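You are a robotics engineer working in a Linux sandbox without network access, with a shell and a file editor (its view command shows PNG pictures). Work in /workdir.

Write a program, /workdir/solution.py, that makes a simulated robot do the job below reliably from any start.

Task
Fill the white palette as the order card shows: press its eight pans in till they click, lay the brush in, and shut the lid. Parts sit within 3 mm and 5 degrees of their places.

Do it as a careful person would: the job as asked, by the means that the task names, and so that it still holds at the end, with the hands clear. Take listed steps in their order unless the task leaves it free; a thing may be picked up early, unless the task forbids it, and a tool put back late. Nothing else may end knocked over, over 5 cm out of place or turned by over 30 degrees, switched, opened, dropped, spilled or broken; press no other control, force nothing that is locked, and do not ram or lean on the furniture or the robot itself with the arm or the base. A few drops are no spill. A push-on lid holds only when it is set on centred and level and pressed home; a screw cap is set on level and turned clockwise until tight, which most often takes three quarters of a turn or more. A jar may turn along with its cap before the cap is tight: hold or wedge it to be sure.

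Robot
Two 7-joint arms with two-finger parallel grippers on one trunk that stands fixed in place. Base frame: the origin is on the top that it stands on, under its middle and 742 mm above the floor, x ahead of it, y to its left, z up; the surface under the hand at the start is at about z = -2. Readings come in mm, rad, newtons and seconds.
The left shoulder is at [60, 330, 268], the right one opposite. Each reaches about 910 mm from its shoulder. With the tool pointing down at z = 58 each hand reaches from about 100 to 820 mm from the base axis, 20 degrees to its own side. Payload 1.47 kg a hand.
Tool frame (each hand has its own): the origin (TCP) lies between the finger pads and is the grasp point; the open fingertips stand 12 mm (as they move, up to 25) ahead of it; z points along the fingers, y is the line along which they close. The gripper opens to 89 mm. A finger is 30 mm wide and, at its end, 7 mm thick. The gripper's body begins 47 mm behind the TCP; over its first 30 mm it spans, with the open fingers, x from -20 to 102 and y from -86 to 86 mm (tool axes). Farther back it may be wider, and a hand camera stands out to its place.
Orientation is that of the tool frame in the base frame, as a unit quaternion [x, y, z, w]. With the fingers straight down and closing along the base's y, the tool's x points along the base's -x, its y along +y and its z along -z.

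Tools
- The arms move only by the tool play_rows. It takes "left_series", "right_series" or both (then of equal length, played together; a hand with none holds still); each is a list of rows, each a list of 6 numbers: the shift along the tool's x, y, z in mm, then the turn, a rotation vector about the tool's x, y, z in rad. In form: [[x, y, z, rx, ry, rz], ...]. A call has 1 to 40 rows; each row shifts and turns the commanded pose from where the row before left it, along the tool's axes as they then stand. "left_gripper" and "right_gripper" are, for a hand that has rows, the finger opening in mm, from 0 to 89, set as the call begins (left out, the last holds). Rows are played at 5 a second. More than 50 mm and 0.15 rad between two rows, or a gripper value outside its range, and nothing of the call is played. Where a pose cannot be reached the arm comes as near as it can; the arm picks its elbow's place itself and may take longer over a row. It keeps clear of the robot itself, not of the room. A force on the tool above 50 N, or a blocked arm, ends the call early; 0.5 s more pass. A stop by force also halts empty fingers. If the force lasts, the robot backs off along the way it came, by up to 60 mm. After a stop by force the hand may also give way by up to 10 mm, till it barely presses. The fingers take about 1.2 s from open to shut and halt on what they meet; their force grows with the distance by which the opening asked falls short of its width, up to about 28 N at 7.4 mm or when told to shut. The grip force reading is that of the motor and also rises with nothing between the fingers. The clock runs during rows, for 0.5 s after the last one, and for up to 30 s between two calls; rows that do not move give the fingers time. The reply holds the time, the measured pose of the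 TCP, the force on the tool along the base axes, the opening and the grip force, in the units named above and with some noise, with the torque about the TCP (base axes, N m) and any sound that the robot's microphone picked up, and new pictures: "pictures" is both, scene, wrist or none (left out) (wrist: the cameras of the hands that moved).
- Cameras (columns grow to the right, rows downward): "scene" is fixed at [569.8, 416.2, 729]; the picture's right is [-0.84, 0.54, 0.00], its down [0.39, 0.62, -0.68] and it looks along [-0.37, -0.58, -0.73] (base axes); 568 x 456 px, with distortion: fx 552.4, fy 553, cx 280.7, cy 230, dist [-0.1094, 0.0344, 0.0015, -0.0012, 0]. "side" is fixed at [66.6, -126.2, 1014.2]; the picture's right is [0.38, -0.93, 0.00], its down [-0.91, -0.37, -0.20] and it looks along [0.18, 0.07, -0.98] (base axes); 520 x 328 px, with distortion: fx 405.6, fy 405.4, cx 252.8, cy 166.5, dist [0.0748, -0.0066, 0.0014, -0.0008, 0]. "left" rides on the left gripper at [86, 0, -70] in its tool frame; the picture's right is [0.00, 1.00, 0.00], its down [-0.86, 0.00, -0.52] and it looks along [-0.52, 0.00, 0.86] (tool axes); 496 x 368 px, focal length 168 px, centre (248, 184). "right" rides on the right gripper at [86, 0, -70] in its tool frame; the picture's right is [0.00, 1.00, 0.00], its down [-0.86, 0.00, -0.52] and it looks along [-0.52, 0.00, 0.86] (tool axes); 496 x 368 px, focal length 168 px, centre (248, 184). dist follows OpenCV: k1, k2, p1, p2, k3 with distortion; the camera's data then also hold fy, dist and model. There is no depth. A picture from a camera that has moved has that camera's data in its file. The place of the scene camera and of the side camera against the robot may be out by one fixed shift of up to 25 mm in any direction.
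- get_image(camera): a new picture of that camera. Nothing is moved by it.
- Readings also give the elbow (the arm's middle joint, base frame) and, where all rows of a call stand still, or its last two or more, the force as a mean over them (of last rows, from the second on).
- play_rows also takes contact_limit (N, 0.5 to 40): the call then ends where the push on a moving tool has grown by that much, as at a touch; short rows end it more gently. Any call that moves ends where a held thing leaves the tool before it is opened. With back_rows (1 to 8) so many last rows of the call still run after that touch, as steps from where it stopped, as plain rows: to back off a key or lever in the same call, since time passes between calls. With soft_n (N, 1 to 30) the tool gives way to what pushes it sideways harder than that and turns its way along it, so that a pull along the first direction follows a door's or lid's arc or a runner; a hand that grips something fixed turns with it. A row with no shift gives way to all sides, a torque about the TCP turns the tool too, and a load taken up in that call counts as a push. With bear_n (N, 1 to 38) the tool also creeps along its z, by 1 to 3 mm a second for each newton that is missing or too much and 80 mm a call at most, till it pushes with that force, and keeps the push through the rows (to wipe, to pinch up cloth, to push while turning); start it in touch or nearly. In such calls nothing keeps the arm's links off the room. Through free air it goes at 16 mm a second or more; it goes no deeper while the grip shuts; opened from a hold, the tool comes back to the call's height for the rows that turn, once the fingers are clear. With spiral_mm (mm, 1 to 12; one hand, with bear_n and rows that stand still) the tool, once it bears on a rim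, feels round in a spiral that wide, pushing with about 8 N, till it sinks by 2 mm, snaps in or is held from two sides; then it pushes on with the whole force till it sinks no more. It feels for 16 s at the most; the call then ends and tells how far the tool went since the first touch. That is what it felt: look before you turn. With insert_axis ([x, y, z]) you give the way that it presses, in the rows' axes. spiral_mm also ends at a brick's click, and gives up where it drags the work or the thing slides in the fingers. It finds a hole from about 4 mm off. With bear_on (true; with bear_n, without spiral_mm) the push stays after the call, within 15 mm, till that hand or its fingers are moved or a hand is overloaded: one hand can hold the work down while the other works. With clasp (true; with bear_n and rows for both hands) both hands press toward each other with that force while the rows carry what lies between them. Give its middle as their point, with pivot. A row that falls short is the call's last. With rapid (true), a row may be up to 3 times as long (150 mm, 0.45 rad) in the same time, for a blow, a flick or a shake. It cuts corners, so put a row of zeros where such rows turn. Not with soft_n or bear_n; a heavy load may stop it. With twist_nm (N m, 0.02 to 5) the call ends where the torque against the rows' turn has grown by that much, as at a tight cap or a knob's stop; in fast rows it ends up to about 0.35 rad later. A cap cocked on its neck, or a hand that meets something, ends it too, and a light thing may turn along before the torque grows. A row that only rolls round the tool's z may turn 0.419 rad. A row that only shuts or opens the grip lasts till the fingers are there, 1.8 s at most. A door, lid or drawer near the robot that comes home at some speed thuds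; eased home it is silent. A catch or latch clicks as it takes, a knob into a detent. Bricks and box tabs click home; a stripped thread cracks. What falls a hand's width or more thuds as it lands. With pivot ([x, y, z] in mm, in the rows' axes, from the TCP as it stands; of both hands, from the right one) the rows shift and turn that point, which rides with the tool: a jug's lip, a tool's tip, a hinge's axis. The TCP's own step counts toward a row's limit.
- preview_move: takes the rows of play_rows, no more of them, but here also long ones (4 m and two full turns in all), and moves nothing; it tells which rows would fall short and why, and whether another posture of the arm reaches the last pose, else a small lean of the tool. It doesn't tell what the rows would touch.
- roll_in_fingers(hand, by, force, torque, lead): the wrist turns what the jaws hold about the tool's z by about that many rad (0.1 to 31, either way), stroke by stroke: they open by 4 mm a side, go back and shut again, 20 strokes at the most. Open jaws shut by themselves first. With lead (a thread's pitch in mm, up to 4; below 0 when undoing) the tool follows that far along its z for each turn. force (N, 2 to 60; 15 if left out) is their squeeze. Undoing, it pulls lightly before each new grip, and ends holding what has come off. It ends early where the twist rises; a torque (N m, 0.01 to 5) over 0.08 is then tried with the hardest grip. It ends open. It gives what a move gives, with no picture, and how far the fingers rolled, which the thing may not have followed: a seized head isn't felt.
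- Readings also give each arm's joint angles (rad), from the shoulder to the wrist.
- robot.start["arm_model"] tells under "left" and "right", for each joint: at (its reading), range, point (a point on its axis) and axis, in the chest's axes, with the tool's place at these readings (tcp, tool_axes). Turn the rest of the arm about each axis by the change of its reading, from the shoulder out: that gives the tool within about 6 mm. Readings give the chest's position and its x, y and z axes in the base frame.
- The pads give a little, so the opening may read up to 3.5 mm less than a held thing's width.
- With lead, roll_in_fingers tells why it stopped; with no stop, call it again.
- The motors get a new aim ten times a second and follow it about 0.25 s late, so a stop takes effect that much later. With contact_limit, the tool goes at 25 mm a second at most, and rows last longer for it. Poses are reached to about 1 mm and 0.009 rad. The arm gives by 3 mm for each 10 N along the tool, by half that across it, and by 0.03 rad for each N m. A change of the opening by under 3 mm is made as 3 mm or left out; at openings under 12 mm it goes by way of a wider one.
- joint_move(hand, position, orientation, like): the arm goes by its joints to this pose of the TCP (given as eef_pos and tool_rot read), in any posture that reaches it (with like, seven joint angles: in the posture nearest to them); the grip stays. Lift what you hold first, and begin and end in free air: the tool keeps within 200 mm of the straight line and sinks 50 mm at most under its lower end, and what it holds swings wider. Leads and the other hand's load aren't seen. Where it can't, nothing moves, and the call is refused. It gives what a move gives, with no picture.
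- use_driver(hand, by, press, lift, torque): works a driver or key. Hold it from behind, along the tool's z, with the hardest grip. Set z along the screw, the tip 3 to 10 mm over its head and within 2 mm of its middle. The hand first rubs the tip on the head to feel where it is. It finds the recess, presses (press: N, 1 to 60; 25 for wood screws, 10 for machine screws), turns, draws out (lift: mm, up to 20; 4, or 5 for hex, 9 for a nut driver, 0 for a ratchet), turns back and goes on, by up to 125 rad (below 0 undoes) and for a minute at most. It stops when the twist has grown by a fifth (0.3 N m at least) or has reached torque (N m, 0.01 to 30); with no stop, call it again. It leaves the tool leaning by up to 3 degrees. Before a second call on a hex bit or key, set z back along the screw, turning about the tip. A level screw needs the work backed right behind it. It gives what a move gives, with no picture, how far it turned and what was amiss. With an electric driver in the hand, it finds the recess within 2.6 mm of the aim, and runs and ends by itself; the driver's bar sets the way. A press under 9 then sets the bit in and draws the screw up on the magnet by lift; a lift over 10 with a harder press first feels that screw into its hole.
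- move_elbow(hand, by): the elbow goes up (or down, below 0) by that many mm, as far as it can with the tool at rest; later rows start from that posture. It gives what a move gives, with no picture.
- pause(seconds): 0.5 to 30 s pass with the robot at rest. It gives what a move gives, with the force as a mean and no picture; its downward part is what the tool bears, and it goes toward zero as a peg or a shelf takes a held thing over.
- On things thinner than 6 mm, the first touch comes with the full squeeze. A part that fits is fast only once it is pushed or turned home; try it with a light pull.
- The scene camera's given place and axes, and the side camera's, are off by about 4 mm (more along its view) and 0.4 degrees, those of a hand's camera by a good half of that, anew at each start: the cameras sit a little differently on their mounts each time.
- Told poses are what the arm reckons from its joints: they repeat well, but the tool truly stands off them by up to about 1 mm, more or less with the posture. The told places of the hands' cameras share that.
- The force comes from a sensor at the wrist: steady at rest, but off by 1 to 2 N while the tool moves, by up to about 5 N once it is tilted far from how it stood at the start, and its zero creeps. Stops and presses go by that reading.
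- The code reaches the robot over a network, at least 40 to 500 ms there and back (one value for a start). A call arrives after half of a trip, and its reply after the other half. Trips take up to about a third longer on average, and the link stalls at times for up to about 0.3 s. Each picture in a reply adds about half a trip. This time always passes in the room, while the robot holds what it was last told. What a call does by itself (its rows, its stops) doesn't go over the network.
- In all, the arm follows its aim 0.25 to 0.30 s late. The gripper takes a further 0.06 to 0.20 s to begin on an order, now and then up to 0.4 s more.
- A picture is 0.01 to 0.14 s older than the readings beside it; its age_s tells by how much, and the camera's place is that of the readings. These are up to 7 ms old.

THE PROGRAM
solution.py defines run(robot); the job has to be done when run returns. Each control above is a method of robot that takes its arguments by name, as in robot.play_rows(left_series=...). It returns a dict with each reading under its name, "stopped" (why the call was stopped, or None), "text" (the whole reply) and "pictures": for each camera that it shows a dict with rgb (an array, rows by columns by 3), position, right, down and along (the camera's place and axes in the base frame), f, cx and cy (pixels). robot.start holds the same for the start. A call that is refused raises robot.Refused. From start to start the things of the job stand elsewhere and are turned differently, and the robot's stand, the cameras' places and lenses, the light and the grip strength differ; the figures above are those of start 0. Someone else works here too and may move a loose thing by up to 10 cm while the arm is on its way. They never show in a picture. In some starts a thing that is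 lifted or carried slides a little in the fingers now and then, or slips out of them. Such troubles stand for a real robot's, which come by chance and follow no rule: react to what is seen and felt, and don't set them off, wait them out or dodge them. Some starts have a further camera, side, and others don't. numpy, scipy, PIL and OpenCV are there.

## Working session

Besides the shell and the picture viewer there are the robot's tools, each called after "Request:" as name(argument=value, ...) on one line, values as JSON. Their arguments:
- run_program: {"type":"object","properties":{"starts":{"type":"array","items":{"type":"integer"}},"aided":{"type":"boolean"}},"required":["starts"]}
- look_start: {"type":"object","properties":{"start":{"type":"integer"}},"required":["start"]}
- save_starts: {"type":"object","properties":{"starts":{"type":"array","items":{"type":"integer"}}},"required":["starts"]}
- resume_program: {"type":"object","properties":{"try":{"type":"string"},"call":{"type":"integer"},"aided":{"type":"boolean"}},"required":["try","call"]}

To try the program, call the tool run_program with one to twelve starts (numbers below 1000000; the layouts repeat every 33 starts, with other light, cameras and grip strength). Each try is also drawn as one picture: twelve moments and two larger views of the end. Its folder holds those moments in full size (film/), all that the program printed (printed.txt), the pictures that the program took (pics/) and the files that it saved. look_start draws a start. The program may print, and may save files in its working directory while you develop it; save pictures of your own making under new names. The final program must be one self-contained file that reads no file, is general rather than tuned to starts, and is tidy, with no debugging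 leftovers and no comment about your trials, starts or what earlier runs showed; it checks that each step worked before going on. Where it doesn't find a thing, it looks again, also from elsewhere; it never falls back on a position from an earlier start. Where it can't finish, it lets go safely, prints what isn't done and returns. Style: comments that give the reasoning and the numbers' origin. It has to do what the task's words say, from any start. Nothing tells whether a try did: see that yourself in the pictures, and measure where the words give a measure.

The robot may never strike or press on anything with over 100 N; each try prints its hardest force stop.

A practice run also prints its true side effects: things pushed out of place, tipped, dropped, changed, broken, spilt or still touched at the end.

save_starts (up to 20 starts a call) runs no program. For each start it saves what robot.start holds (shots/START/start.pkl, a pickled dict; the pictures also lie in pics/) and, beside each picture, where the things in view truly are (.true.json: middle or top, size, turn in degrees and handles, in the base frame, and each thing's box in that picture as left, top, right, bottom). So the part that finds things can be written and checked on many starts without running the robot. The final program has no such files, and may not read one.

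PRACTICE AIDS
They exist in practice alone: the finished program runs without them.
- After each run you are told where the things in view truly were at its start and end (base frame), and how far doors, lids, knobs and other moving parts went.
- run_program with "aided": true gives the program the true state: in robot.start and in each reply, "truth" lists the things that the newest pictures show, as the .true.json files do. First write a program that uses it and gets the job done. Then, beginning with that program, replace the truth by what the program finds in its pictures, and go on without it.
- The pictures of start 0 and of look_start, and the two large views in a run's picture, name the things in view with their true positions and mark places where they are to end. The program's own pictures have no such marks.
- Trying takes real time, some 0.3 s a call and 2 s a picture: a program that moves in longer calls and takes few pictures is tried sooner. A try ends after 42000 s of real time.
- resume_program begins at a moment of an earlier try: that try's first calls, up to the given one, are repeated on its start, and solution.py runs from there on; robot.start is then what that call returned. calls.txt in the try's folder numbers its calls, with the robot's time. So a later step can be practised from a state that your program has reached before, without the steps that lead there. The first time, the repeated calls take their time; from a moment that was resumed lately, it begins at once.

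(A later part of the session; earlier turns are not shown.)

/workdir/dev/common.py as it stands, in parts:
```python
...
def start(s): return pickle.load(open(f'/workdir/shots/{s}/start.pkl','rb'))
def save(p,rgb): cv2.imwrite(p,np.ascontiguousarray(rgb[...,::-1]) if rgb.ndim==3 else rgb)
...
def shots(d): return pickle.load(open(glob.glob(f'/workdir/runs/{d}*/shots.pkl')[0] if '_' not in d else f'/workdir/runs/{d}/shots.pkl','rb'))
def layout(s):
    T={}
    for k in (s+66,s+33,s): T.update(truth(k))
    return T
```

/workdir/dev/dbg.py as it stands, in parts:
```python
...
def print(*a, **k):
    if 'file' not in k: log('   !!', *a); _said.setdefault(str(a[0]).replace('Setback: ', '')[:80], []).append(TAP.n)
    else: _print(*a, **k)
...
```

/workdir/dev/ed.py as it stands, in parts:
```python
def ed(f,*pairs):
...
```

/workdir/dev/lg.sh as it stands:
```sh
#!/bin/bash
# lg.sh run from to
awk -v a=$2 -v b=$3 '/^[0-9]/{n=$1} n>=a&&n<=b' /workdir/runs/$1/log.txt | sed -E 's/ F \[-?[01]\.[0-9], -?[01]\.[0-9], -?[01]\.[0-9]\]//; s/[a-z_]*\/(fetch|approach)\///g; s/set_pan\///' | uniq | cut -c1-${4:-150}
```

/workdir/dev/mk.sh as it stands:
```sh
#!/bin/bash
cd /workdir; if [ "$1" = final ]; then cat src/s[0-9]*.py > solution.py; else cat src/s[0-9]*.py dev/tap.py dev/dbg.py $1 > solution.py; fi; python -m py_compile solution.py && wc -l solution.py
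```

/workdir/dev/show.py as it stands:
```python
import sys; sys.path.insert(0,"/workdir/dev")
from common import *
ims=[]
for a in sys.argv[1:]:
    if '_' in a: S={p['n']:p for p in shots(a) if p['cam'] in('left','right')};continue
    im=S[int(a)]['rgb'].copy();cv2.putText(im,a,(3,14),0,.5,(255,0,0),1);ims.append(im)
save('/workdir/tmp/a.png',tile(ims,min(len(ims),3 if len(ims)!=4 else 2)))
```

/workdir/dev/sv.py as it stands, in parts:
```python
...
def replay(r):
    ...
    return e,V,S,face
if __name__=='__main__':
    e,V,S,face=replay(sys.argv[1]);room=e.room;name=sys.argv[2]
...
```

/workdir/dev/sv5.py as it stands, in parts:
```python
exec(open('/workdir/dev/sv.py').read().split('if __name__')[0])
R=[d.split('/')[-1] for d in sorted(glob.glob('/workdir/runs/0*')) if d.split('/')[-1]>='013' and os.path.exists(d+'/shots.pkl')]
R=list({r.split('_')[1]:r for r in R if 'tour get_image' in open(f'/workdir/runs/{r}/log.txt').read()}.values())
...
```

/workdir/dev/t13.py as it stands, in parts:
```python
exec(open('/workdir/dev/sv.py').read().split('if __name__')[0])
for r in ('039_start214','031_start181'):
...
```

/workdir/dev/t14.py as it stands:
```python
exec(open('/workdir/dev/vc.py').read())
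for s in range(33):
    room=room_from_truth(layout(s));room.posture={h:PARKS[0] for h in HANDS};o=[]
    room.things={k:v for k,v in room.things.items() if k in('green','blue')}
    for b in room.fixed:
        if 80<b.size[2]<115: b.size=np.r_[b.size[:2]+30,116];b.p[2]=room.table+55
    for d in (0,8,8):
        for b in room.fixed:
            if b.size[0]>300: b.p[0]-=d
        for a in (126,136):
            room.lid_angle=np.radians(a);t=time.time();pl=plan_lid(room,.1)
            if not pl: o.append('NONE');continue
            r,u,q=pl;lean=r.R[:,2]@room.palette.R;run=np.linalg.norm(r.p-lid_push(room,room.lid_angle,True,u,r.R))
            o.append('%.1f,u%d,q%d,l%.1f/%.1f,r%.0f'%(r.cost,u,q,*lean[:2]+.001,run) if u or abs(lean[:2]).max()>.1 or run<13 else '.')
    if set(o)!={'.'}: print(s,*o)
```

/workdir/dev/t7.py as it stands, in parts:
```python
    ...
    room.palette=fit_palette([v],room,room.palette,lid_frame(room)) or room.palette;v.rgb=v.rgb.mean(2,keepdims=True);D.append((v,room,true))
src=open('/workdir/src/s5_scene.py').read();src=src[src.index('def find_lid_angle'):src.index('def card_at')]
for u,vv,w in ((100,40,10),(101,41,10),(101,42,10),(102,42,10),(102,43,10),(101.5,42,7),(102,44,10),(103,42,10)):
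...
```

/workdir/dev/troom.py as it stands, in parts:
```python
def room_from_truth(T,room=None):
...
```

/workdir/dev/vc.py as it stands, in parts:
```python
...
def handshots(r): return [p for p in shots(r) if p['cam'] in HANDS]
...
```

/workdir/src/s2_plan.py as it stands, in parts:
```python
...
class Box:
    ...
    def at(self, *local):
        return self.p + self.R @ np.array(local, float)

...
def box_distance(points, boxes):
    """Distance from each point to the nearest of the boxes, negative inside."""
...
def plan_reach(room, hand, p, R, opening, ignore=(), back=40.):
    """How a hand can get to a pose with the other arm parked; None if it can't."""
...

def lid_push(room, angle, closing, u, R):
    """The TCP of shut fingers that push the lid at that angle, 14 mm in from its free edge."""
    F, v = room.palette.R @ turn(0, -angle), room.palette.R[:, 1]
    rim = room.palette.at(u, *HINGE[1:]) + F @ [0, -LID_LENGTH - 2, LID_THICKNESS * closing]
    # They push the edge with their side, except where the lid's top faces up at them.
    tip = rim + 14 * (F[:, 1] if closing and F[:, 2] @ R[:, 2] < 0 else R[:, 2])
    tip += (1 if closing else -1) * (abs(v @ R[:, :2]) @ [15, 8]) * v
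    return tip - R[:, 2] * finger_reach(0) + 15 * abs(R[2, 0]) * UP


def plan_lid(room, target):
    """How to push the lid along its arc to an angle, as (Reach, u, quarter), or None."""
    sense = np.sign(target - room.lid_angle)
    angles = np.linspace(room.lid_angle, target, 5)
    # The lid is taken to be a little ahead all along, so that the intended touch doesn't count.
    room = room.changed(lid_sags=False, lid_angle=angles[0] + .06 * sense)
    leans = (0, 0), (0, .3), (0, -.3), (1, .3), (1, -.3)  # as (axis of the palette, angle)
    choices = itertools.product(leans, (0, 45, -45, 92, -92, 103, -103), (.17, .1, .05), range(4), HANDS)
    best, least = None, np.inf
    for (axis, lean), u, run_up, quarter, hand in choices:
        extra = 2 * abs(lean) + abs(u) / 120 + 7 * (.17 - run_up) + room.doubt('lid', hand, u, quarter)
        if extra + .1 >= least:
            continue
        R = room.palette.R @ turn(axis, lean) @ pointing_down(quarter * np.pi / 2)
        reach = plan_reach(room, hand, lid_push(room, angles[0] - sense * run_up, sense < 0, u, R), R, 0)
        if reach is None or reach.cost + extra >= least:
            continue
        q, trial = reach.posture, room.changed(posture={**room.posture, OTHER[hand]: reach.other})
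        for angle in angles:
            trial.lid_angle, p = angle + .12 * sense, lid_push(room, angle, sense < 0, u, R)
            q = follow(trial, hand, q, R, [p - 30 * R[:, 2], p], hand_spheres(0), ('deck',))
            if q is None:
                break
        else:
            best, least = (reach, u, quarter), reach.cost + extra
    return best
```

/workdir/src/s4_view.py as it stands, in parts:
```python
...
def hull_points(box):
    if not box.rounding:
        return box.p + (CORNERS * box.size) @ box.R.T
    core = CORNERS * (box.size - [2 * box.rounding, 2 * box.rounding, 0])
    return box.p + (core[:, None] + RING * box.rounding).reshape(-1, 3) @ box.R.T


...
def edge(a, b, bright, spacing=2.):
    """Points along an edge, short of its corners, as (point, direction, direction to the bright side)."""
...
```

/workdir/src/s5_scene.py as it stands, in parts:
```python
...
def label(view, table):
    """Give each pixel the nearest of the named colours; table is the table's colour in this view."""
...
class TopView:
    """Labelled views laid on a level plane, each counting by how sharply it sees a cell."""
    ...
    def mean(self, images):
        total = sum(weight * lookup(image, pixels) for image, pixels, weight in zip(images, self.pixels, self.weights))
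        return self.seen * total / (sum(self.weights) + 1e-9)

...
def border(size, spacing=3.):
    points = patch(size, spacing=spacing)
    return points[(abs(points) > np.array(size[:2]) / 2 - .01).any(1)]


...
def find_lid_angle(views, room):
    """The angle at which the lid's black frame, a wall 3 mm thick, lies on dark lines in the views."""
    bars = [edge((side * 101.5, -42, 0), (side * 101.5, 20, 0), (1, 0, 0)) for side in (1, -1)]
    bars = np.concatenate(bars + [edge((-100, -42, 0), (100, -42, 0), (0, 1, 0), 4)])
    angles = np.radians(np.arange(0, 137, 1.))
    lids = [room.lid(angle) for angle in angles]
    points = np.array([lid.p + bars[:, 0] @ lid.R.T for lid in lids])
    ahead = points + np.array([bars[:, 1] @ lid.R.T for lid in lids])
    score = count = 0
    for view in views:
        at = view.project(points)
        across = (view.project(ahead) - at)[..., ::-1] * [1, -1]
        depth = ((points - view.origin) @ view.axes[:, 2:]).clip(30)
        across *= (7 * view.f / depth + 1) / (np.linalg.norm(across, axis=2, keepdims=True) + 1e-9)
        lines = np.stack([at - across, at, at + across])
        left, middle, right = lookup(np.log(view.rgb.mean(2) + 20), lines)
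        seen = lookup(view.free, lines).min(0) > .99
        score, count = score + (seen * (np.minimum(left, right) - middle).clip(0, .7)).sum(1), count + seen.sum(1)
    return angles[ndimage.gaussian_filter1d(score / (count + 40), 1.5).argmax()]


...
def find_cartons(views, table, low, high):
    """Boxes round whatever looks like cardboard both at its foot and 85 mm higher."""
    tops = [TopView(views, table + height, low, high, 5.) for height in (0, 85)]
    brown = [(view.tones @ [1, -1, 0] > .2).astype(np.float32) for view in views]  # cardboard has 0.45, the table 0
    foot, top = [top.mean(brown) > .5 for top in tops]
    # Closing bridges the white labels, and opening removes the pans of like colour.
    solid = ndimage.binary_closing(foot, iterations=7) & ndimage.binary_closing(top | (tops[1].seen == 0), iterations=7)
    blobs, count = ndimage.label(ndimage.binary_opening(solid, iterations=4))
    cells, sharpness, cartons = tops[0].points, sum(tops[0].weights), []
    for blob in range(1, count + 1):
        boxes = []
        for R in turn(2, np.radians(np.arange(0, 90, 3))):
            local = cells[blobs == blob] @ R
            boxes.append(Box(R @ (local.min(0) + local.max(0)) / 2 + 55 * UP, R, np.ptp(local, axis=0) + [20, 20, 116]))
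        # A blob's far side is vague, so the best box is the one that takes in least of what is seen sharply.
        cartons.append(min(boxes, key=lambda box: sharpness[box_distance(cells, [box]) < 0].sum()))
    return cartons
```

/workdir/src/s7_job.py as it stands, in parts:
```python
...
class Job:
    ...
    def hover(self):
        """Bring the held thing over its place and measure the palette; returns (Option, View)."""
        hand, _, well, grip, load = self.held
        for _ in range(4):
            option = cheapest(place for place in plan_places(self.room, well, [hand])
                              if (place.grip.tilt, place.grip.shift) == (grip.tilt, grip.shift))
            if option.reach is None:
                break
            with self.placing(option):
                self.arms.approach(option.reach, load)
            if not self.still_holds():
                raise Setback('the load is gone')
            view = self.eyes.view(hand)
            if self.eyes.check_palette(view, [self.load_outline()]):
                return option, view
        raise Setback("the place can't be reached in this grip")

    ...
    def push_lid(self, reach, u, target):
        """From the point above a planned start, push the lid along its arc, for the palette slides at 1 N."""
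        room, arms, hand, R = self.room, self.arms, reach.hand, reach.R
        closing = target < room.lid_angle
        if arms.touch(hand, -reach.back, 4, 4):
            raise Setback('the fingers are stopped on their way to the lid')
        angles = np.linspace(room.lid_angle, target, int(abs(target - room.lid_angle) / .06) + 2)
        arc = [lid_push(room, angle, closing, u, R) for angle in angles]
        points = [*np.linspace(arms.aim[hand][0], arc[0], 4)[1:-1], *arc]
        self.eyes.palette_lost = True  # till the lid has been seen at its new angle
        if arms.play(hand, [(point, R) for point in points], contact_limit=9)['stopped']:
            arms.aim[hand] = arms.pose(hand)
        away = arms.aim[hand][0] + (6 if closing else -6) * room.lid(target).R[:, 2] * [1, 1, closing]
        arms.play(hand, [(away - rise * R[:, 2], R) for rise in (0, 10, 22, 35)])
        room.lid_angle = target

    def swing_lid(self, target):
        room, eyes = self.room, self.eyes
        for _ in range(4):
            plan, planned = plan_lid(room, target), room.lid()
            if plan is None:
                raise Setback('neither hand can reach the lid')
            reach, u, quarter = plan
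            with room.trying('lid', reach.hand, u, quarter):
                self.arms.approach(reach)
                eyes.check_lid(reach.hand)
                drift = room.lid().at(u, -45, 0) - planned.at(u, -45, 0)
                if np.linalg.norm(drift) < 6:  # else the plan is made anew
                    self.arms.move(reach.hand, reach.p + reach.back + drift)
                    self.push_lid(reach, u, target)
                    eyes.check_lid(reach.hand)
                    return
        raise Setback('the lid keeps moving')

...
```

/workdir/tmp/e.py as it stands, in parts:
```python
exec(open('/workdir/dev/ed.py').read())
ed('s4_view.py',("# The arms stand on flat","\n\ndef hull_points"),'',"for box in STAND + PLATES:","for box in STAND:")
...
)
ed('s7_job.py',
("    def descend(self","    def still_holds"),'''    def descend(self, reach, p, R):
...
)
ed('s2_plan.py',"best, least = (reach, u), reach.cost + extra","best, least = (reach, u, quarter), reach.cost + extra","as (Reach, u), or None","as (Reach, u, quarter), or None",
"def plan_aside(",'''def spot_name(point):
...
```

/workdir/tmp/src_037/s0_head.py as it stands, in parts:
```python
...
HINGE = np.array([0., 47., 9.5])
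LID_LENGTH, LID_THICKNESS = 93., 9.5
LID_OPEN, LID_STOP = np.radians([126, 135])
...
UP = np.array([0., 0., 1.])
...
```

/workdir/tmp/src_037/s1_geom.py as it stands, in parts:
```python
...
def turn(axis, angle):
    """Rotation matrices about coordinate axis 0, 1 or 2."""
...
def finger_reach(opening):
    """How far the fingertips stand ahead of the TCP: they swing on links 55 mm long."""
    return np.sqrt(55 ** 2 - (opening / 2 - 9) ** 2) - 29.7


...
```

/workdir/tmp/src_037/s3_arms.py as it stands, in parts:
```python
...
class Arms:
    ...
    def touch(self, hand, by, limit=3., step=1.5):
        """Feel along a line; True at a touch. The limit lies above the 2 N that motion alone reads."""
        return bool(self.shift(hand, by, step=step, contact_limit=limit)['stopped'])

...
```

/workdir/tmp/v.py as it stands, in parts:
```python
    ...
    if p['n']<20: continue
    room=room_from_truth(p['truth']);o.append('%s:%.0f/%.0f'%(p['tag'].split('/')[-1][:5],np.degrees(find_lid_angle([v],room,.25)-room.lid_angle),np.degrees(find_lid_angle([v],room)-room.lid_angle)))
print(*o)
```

```bash
cd /workdir && dev/lg.sh 040_start214 345 400 110 | grep -v 'swing [lr] \|palette'; echo; dev/lg.sh 040_start221 428 452 110 | grep -v 'swing [lr] '; python dev/show.py 040_start214 351 365 376 040_start221 435 437 439
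```

```text
345 shut_lid/swing_lid/check_lid get_image r
   # lid seen 136 None
346 559.6 shut_lid/swing_lid r [572.4, -212.3, 114.5] w 0.0
347 562.5 shut_lid/swing_lid/push_lid/touch r [571.7, -200.2, 76.1] w 0.0
348 571.5 shut_lid/swing_lid/push_lid r [413.9, -218.8, 60.7] w 0.0
349 572.4 shut_lid/swing_lid/push_lid r [412.8, -219.3, 56.3] w 0.0
350 573.8 shut_lid/swing_lid/push_lid r [414.8, -229.9, 95.5] w 0.0
351 shut_lid/swing_lid/check_lid get_image r
   # lid seen 136 None
   !! Setback: the lid isn't where it should be
   # lid seen 136 None
   # lidplan 6 ('right', 1.59, 103, array([-0.02,  0.29, -0.96])) 0.6s
357 shut_lid/swing_lid/check_lid get_image r
   # lid seen 136 None
   # lidplan 6 ('right', 1.94, 103, array([-0.02,  0.29, -0.96])) 0.6s
359 shut_lid/swing_lid/check_lid get_image r
   # lid seen 136 None
360 584.6 shut_lid/swing_lid r [574.2, -212.2, 109.6] w 0.0
361 587.2 shut_lid/swing_lid/push_lid/touch r [573.5, -200.2, 71.0] w 0.0
362 596.4 shut_lid/swing_lid/push_lid r [411.5, -216.8, 60.8] w 0.0
363 597.2 shut_lid/swing_lid/push_lid r [410.1, -217.2, 56.2] w 0.0
364 598.6 shut_lid/swing_lid/push_lid r [412.0, -227.9, 96.1] w 0.0
365 shut_lid/swing_lid/check_lid get_image r
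   # lid seen 133 None
   !! Setback: the lid isn't where it should be
   # lid seen 136 None
   # lidplan 6 ('right', 2.01, 103, array([-0.02,  0.29, -0.96])) 0.6s
371 shut_lid/swing_lid/check_lid get_image r
   # lid seen 136 None
372 611.2 shut_lid/swing_lid r [575.4, -212.8, 107.5] w 0.0
373 613.9 shut_lid/swing_lid/push_lid/touch r [574.0, -200.4, 69.9] w 0.0
374 619.0 shut_lid/swing_lid/push_lid r [493.4, -210.6, 124.4] w 0.0 TOUCH
375 620.5 shut_lid/swing_lid/push_lid r [494.6, -220.3, 163.2] w 0.0
376 shut_lid/swing_lid/check_lid get_image r
   # lid seen 94 None
   !! Setback: the lid isn't where it should be
   # lid seen 94 None
   # lidplan 6 ('left', 0.15, 0, array([ 0.,  0., -1.])) 0.0s
383 634.2 shut_lid/set_opening l [63.6, 819.6, 238.5] w 0.0
386 shut_lid/swing_lid/check_lid get_image l
   # lid seen 94 None
387 643.6 shut_lid/swing_lid l [511.5, -100.3, 149.9] w 0.0
388 646.4 shut_lid/swing_lid/push_lid/touch l [511.4, -100.3, 109.8] w 0.0
389 652.9 shut_lid/swing_lid/push_lid l [399.5, -108.6, 52.4] w 0.0
390 654.4 shut_lid/swing_lid/push_lid l [400.3, -108.6, 93.4] w 0.0
391 shut_lid/swing_lid/check_lid get_image l
   # lid seen 11 None
393 660.2 shut_lid/descend l [385.6, -108.7, 86.1] w 0.0
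394 662.6 shut_lid/descend/touch l [385.6, -109.4, 52.5] w 0.0
395 664.6 shut_lid/descend/touch l [386.0, -109.5, 46.4] w 0.0 TOUCH
396 665.8 shut_lid/press l [386.0, -109.5, 46.2] F [-0.4, 0.4, 2.2] w 0.0
397 667.1 shut_lid/press l [385.7, -109.5, 45.6] F [-1.3, 0.9, 4.0] w 0.0
398 668.3 shut_lid/press l [385.7, -109.5, 45.6] F [-1.1, 1.3, 4.8] w 0.0
399 669.5 shut_lid/press l [385.6, -109.5, 45.4] F [-0.3, 0.4, 5.3] w 0.0
400 670.7 shut_lid/press l [385.6, -109.5, 45.2] F [-1.0, 1.2, 7.1] w 0.0

428 706.1 lay_brush/descend/touch r [397.0, 86.3, 23.8] w 11.5 TOUCH
429 707.7 lay_brush/release/set_opening r [397.1, 86.4, 23.8] w 18.9
430 709.5 lay_brush r [397.1, 86.3, 64.3] w 18.9
431 lay_brush/check_brush get_image r
   # palette [375.15  82.21  -7.86] -81.44 moved [0.14 0.02 0.67] err None
   # on deck ('[398.  86.   2.]', array([-0.2, 22.8, 10. ]))
   # laid [0.3 0.5 0. ] [398.  85.   2.]
   # lidplan 6 ('right', 0.06, 0, array([ 0.,  0., -1.])) 0.1s
432 711.5 shut_lid/set_opening r [397.2, 86.5, 63.8] w 0.0
435 shut_lid/swing_lid/check_lid get_image r
   # palette [375.2   81.88  -8.16] -81.53 moved [ 0.34 -0.01 -0.3 ] err None
   # lid seen 136 None
   # lidplan 6 ('right', 0.06, -92, array([ 0.,  0., -1.])) 0.4s
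437 shut_lid/swing_lid/check_lid get_image r
   # palette [375.13  82.3   -7.  ] -81.38 moved [-0.43 -0.    1.17] err None
   # lid seen 132 None
   # lidplan 6 ('right', 0.02, -45, array([ 0.,  0., -1.])) 0.3s
439 shut_lid/swing_lid/check_lid get_image r
   # palette [375.2   81.87  -7.12] -81.46 moved [ 0.43  0.   -0.12] err None
   # lid seen 136 None
   # lidplan 6 ('right', 0.06, -92, array([ 0.,  0., -1.])) 0.4s
441 shut_lid/swing_lid/check_lid get_image r
   # palette [375.12  82.38  -7.3 ] -81.31 moved [-0.52 -0.   -0.19] err None
   # lid seen 132 None
   !! Setback: the lid keeps moving
442 726.6 recover/back_off r [505.7, 194.6, 138.7] w 0.0
   # lidplan 6 ('right', 0.02, -45, array([ 0.,  0., -1.])) 0.3s
444 shut_lid/swing_lid/check_lid get_image r
   # palette [375.16  82.1   -7.25] -81.5 moved [ 0.29 -0.    0.06] err None
   # lid seen 136 None
   # lidplan 6 ('right', 0.06, -92, array([ 0.,  0., -1.])) 0.4s
446 shut_lid/swing_lid/check_lid get_image r
   # palette [375.13  82.33  -7.33] -81.63 moved [-0.23  0.   -0.08] err None
   # lid seen 132 None
   # lidplan 6 ('right', 0.04, -45, array([ 0.,  0., -1.])) 0.3s
448 shut_lid/swing_lid/check_lid get_image r
   # palette [375.16  82.13  -7.33] -81.54 moved [0.2 0.  0. ] err None
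   # lid seen 136 None
   # lidplan 6 ('right', 0.06, -92, array([ 0.,  0., -1.])) 0.5s
450 shut_lid/swing_lid/check_lid get_image r
   # palette [375.13  82.36  -7.36] -81.48 moved [-0.23  0.   -0.03] err None
   # lid seen 131 None
   !! Setback: the lid keeps moving
451 736.0 recover/back_off r [505.8, 194.3, 138.2] w 0.0
   # lidplan 6 ('right', 0.0, -45, array([ 0.,  0., -1.])) 0.2s
```

View /workdir/tmp/a.png

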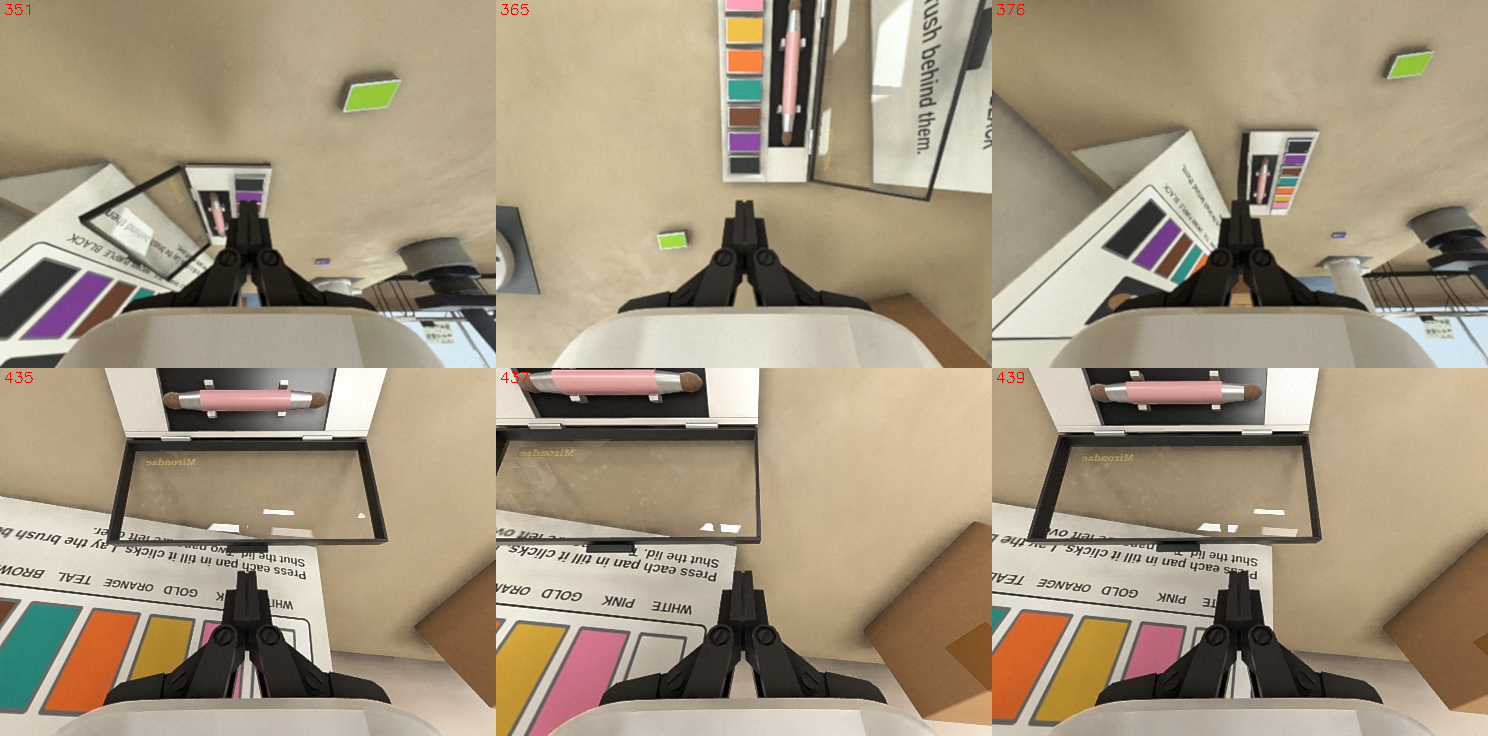

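```bash
cd /workdir && python - <<'E'
exec(open('/workdir/dev/ed.py').read())
ed('s2_plan.py',("def lid_push(","def plan_lid("),'''def lid_push(room, angle, closing, u, R):
    """The TCP of shut fingers that push the lid at that angle, 14 mm in from its free edge."""
    F, behind = room.palette.R @ turn(0, -angle), room.palette.R[:, 1] * (1 if closing else -1)
    tip = room.palette.at(u, *HINGE[1:]) + F @ [0, -LID_LENGTH - 2, LID_THICKNESS * closing]
    if closing and F[:, 2] @ R[:, 2] < 0:  # the lid's top faces up at them
        tip += 14 * F[:, 1] + 15 * abs(R[2, 0]) * UP
    else:
        # They push the edge with their side, and deeper where they have to lift it, or it slips under them.
        tip += (14 + 14 * max(-F[:, 1] @ behind, 0)) * R[:, 2]
    return tip + (abs(behind @ R[:, :2]) @ [15, 8]) * behind - R[:, 2] * finger_reach(0)


''',
"""        reach = plan_reach(room, hand, lid_push(room, angles[0] - sense * run_up, sense < 0, u, R), R, 0)
""","""        start, touch = (lid_push(room, angle, sense < 0, u, R) for angle in (angles[0] - sense * run_up, angles[0]))
        reach = plan_reach(room, hand, np.r_[start[:2], max(start[2], touch[2])], R, 0)
""")
ed('s7_job.py',"""        for _ in range(4):
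            plan, planned = plan_lid""","""        for leeway in (6, 10, 14, 18):  # how far off the lid may be for a plan to hold; views differ by up to 8
            plan, planned = plan_lid""",
"< 6:  # else the plan is made anew","< leeway:")
ed('s5_scene.py',"angles = np.radians(np.arange(0, 137, 1.))","angles = np.linspace(0, LID_STOP, 136)")
E
sed -i 's/(126,136)/(126,135)/; s/run<13/run<9/' dev/t14.py; python dev/t14.py; dev/lg.sh 040_start223 0 210 150 | grep -i 'orange\|!!' | head; cat > dev/t15.py <<'E'
exec(open('/workdir/dev/sv.py').read().split('if __name__')[0])
r=sys.argv[1];e,V,S,face=replay(r);room=e.room;T=layout(int(r.split('start')[1])%33)
for b in room.fixed: print(b.p,np.degrees(b.yaw),b.size)
for n,t in T.items():
    if 'carton' in n: print(n,t['centre'],t['yaw'],t['size'])
ims=[]
for h in (0,85):
    top=TopView(V,room.table+h,(100,-900),(720,900),2.5)
    im=np.dstack([top.mean([v.rgb[...,k] for v in V]) for k in range(3)]).astype(np.uint8).copy();sh=np.dstack([(top.mean([(v.tones@[1,-1,0]>.2).astype(np.float32) for v in V])*255).astype(np.uint8)]*3).copy()
    for b in room.fixed[1:]:
        for i in (im,sh): cv2.polylines(i,[cv2.convexHull(((hull_points(b)[:,:2]-top.low)/2.5).astype(np.int32))],True,(255,0,0))
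    ims.append(np.concatenate([i.transpose(1,0,2)[::-1,::-1] for i in (im,sh)],1))
save('/workdir/tmp/a.png',np.concatenate(ims).copy())
E
python dev/t15.py 040_start223
```

```text
15 0.0,u-92,q3,l0.0/0.0,r11 0.4,u-103,q3,l0.0/0.0,r6 0.1,u-103,q3,l0.0/0.0,r11 1.4,u-103,q3,l0.0/0.0,r3 0.4,u-103,q3,l0.0/0.0,r7 NONE
16 0.7,u103,q3,l0.0/0.0,r11 NONE 0.5,u103,q0,l-0.3/0.0,r11 NONE 0.8,u103,q2,l-0.3/0.0,r11 NONE
21 0.1,u45,q1,l0.0/0.0,r11 0.0,u45,q3,l0.0/0.0,r9 0.1,u45,q1,l0.0/0.0,r11 0.0,u45,q3,l0.0/0.0,r9 0.1,u45,q1,l0.0/0.0,r11 0.0,u45,q3,l0.0/0.0,r9
23 . 0.0,u-45,q3,l0.0/0.0,r9 . 0.4,u-45,q3,l0.0/0.0,r9 0.0,u-45,q3,l0.0/0.0,r11 0.1,u-92,q3,l0.0/0.0,r9
26 . 0.0,u-45,q1,l0.0/0.0,r9 . 0.0,u-45,q1,l0.0/0.0,r9 . 0.0,u-45,q1,l0.0/0.0,r9
   # notice brush:2:[ 286. -190.] stand:2:[ 215. -209.] white:2:[253.  -4.] pink:2:[161. 384.] gold:2:[465. 297.] orange:1:[ 339. -293.] teal:2:[395. 
   # plan orange none lid 125 3.4s
   # plan orange none lid 125 2.6s
   # plan orange none lid 125 2.6s
   # plan orange none lid 125 2.3s
   # plan orange none lid 125 2.4s
   # plan orange none lid 125 2.2s
   !! Setback: neither hand can reach the orange one
   # plan orange none lid 125 2.4s
   !! Setback: neither hand can reach the orange one
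[586.23 -22.25  90.73] -100.03132403123548 [420. 300. 150.]
[ 452.5 -395.    48.5] 0.0 [205. 240. 116.]
[642.5  17.5  48.5] 0.0 [ 95. 165. 116.]
[642.76 533.59  48.5 ] 75.00000000000001 [292.45 155.92 116.  ]
carton of empty palettes [670.0, 510.0, 51.0] -107.0 [240.0, 200.0, 110.0]
```

View /workdir/tmp/a.png

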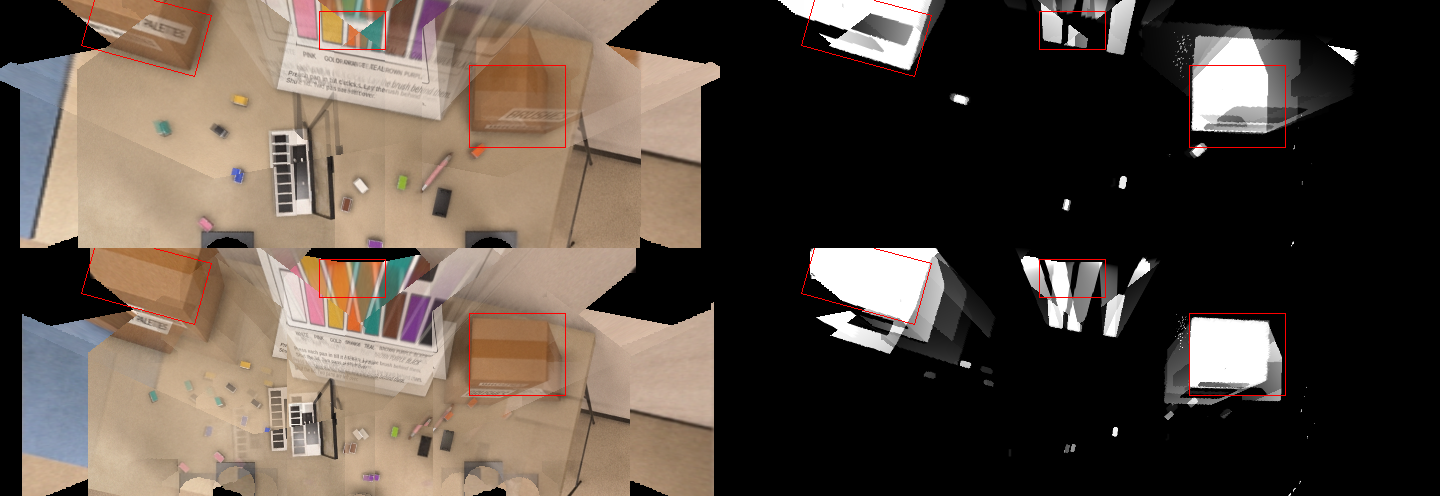

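```bash
cd /workdir && python - <<'E'
exec(open('/workdir/dev/ed.py').read())
ed('s2_plan.py',("    if closing and F[:, 2] @ R[:, 2] < 0:  # the lid's","    return tip + (abs(behind"),'''    # They push the edge with their side, except where the lid's top faces up at them.
    tip += 14 * F[:, 1] + 15 * abs(R[2, 0]) * UP if closing and F[:, 2] @ R[:, 2] < 0 else 14 * R[:, 2]
''')
ed('s7_job.py',"""        arc = [lid_push(room, angle, closing, u, R) for angle in angles]
""","""        arc = np.array([lid_push(room, angle, closing, u, R) for angle in angles])
        # The fingers rise three rows late, or a lid that lags behind would slip under them.
        arc[:, 2] = np.minimum(arc[:, 2], arc[np.arange(-3, len(arc) - 3).clip(0), 2])
""")
ed('s5_scene.py',"""    foot, top = [top.mean(brown) > .5 for top in tops]
    # Closing bridges the white labels, and opening removes the pans of like colour.
""","""    foot, top = [top.mean(brown) > .5 for top in tops]
    # Pans of like colour cover up to 60 cells. Closing bridges the white labels, and opening removes
    # a pan that touches a carton.
    patches = ndimage.label(foot)[0]
    foot &= np.bincount(patches.ravel())[patches] > 80
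""")
E
python dev/t14.py; cat > dev/t16.py <<'E'
exec(open('/workdir/dev/sv.py').read().split('if __name__')[0])
R=[d.split('/')[-1] for d in sorted(glob.glob('/workdir/runs/0*')) if d.split('/')[-1]>='013' and os.path.exists(d+'/shots.pkl')]
R=list({r.split('_')[1]:r for r in R if sum(p['tag'].endswith('tour') for p in handshots(r))>5}.values())
for r in R[int(sys.argv[1])::2]:
    e,V,S,face=replay(r);T={**layout(int(r.split('start')[1])%33),**S[-1]['truth']};tr=room_from_truth(T);o=[]
    B=e.room.fixed[1:];C=[b for b in tr.fixed if 60<b.size[2]<120 and abs(b.p[1])<800]
    for c in C:
        P=np.c_[border(c.size,8),np.zeros(len(border(c.size,8)))]@c.R.T+c.p;P=P[(P[:,0]<600)&(abs(P[:,1])<650)]
        if len(P): o.append('out%.0f'%box_distance(P,B).max())
    for n,t in tr.things.items():
        d=box_distance(t.p,B)
        if d<60: o.append('%s:%.0f/%.0f'%(n,d,box_distance(t.p,C)))
    print(r[4:],*o,end=' | ')
E
(python dev/t16.py 0 > tmp/o0.txt 2>&1 &  python dev/t16.py 1 > tmp/o1.txt 2>&1; wait; cat tmp/o?.txt | sed 's/start//g')
```

```text
15 . 0.2,u-103,q3,l0.0/0.0,r9 0.2,u-45,q0,l0.0/0.0,r11 0.8,u-103,q3,l0.0/0.0,r6 0.2,u-92,q0,l0.0/0.0,r11 0.8,u-103,q2,l0.3/0.0,r9
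16 0.3,u45,q0,l0.0/0.0,r11 0.8,u103,q2,l-0.3/0.0,r9 0.2,u92,q0,l0.0/0.0,r11 1.1,u103,q0,l-0.3/0.0,r9 0.6,u103,q2,l0.0/0.0,r11 NONE
21 0.0,u45,q1,l0.0/0.0,r11 0.1,u45,q1,l0.0/0.0,r9 0.0,u45,q1,l0.0/0.0,r11 0.1,u45,q1,l0.0/0.0,r9 0.0,u45,q1,l0.0/0.0,r11 0.1,u45,q1,l0.0/0.0,r9
23 . . . 0.0,u-45,q3,l0.0/0.0,r9 . 0.0,u-92,q3,l0.0/0.0,r9
35 out-8 out-7 | 49 out-8 out-5 | 55 out-2 out-7 brush:42/70 | 40 out-5 out-5 out-4 | 25 out-7 out-8 orange:37/51 | 3 out-5 out-3 | 18 out-6 out-1 | 5 out-6 out-9 | 17 out-10 out-7 | 9 out-8 out-2 | 165 out-8 out-9 | 169 out-3 out-8 out7 | 175 out-5 out-8 | 177 out-5 out-7 out-4 | 179 out-7 out47 | 184 out-8 out-7 brush:57/65 | 187 out-10 out-8 brush:41/70 | 189 out-10 out-6 | 193 out-7 out-9 | 195 out-4 out-0 | 198 out-7 out1 | 201 out-10 out-2 | 204 out-2 out-6 | 209 out-9 out-7 | 211 out-4 out-4 | 213 out-7 out-2 | 215 out-10 out-1 | 217 out-9 brush:56/65 | 219 out-13 out-8 | 221 out-7 out-9 | 223 out-6 orange:42/744 | 38 out-6 out-4 | 53 out-8 out-7 teal:52/68 | 61 out-5 out-5 | 15 out-6 out-7 | 26 out-5 out-6 | 8 out-6 out-4 | 20 out-7 out-7 teal:52/68 | 7 out-6 out-5 out-3 | 32 out-6 out17 out-9 | 2 out-3 out-8 | 166 out-4 out-7 out-1 | 171 out-2 out-8 | 176 out-7 out-7 | 178 out-4 out-5 | 181 out-6 out-4 | 186 out-12 out-6 | 188 out-8 out-9 | 192 out-7 out-3 | 194 out-3 out-7 out-5 | 196 out-5 out-7 out-22 | 199 out-4 out-1 out-8 | 202 out-7 out-7 out33 | 207 out-8 out-2 | 210 out-2 out-5 | 212 out-8 | 214 out-6 | 216 out-7 | 218 out-8 out-7 teal:52/68 | 220 out-10 out-5 brush:42/70 | 222 out-5 out-6 | 224 out-5 | 
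```

```bash
cd /workdir && dev/lg.sh 040_start220 246 268 130 | grep -v 'swing [lr] '; echo; dev/lg.sh 040_start223 303 318 130 | grep -v 'swing [lr] '; dev/mk.sh; cp -r src tmp/src_040
```

```text
247 fill/seek/peer/look_at get_image r
   # notice brown:2:[153. 239.]
   # plan brown c3.44 r q2 t-0.25 s5 ASIDE open48 lid 131 1.3s
250 474.8 fill/approach/set_opening r [158.2, 236.8, 64.4] w 48.0
251 fill/lies_as_planned/inspect get_image r
252 476.4 fill/pick/descend r [158.2, 236.8, 64.4] w 48.0
253 479.0 fill/pick/descend/touch r [149.8, 241.1, 31.6] w 48.0
254 480.5 fill/pick/descend/touch r [150.5, 240.8, 30.7] w 48.4 TOUCH
   !! Setback: the hand is stopped on its way to the brown one
255 482.1 recover/back_off r [150.4, 240.5, 71.3] w 48.4
258 fill/seek/peer/look_at get_image r
   # plan brown c3.65 l q1 t-0.62 s0 ASIDE open34 lid 100 1.7s
   # lidplan 100 ('right', 0.0, 0, array([ 0.,  0., -1.])) 0.1s
259 491.1 set_opening r [201.3, 178.3, 120.6] w 0.0
262 fill/swing_lid/check_lid get_image r
   # palette [315.15 141.82  -2.84] -263.25 moved [-0.5  -0.59  0.66] err None
   # lid seen 133 None
263 497.2 fill/swing_lid r [172.8, 124.6, 106.9] w 0.0
264 500.2 fill/swing_lid/push_lid/touch r [172.7, 125.0, 68.2] w 0.0
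265 504.7 fill/swing_lid/push_lid r [227.5, 131.4, 109.4] w 0.0
266 506.4 fill/swing_lid/push_lid r [220.6, 130.7, 143.2] w 0.0
267 fill/swing_lid/check_lid get_image r
   # palette [315.14 141.97  -3.1 ] -263.58 moved [ 0.15 -0.   -0.26] err None
   # lid seen 100 None
   # plan brown c2.65 l q1 t-0.62 s0 ASIDE open34 lid 100 1.1s

304 588.5 fill/approach/set_opening l [460.8, 299.0, 62.0] w 47.6
305 fill/lies_as_planned/inspect get_image l
   # notice orange:0:[ 338. -293.]
306 590.0 fill/pick/descend l [456.8, 296.9, 61.6] w 47.6
307 592.5 fill/pick/descend/touch l [457.4, 297.0, 27.1] w 47.6
308 593.7 fill/pick/descend/touch l [457.1, 296.8, 26.7] w 47.6 TOUCH
   !! Setback: the hand is stopped on its way to the gold one
309 595.2 recover/back_off l [457.7, 296.6, 66.2] w 47.6
311 fill/seek/peer/look_at get_image l
   # notice gold:1:[450. 350.]
313 fill/seek/peer/look_at get_image l
   # notice gold:2:[450. 348.]
   # plan gold c1.18 l q0 t-0.25 s0 final open48 lid 125 0.8s
315 fill/lies_as_planned/inspect get_image l
316 607.0 fill/pick/descend l [442.2, 351.1, 63.9] w 47.6
317 609.5 fill/pick/descend/touch l [450.7, 349.1, 30.3] w 47.6
318 612.0 fill/pick/descend/touch l [449.8, 349.2, 20.6] w 47.6 TOUCH
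2285 solution.py
```

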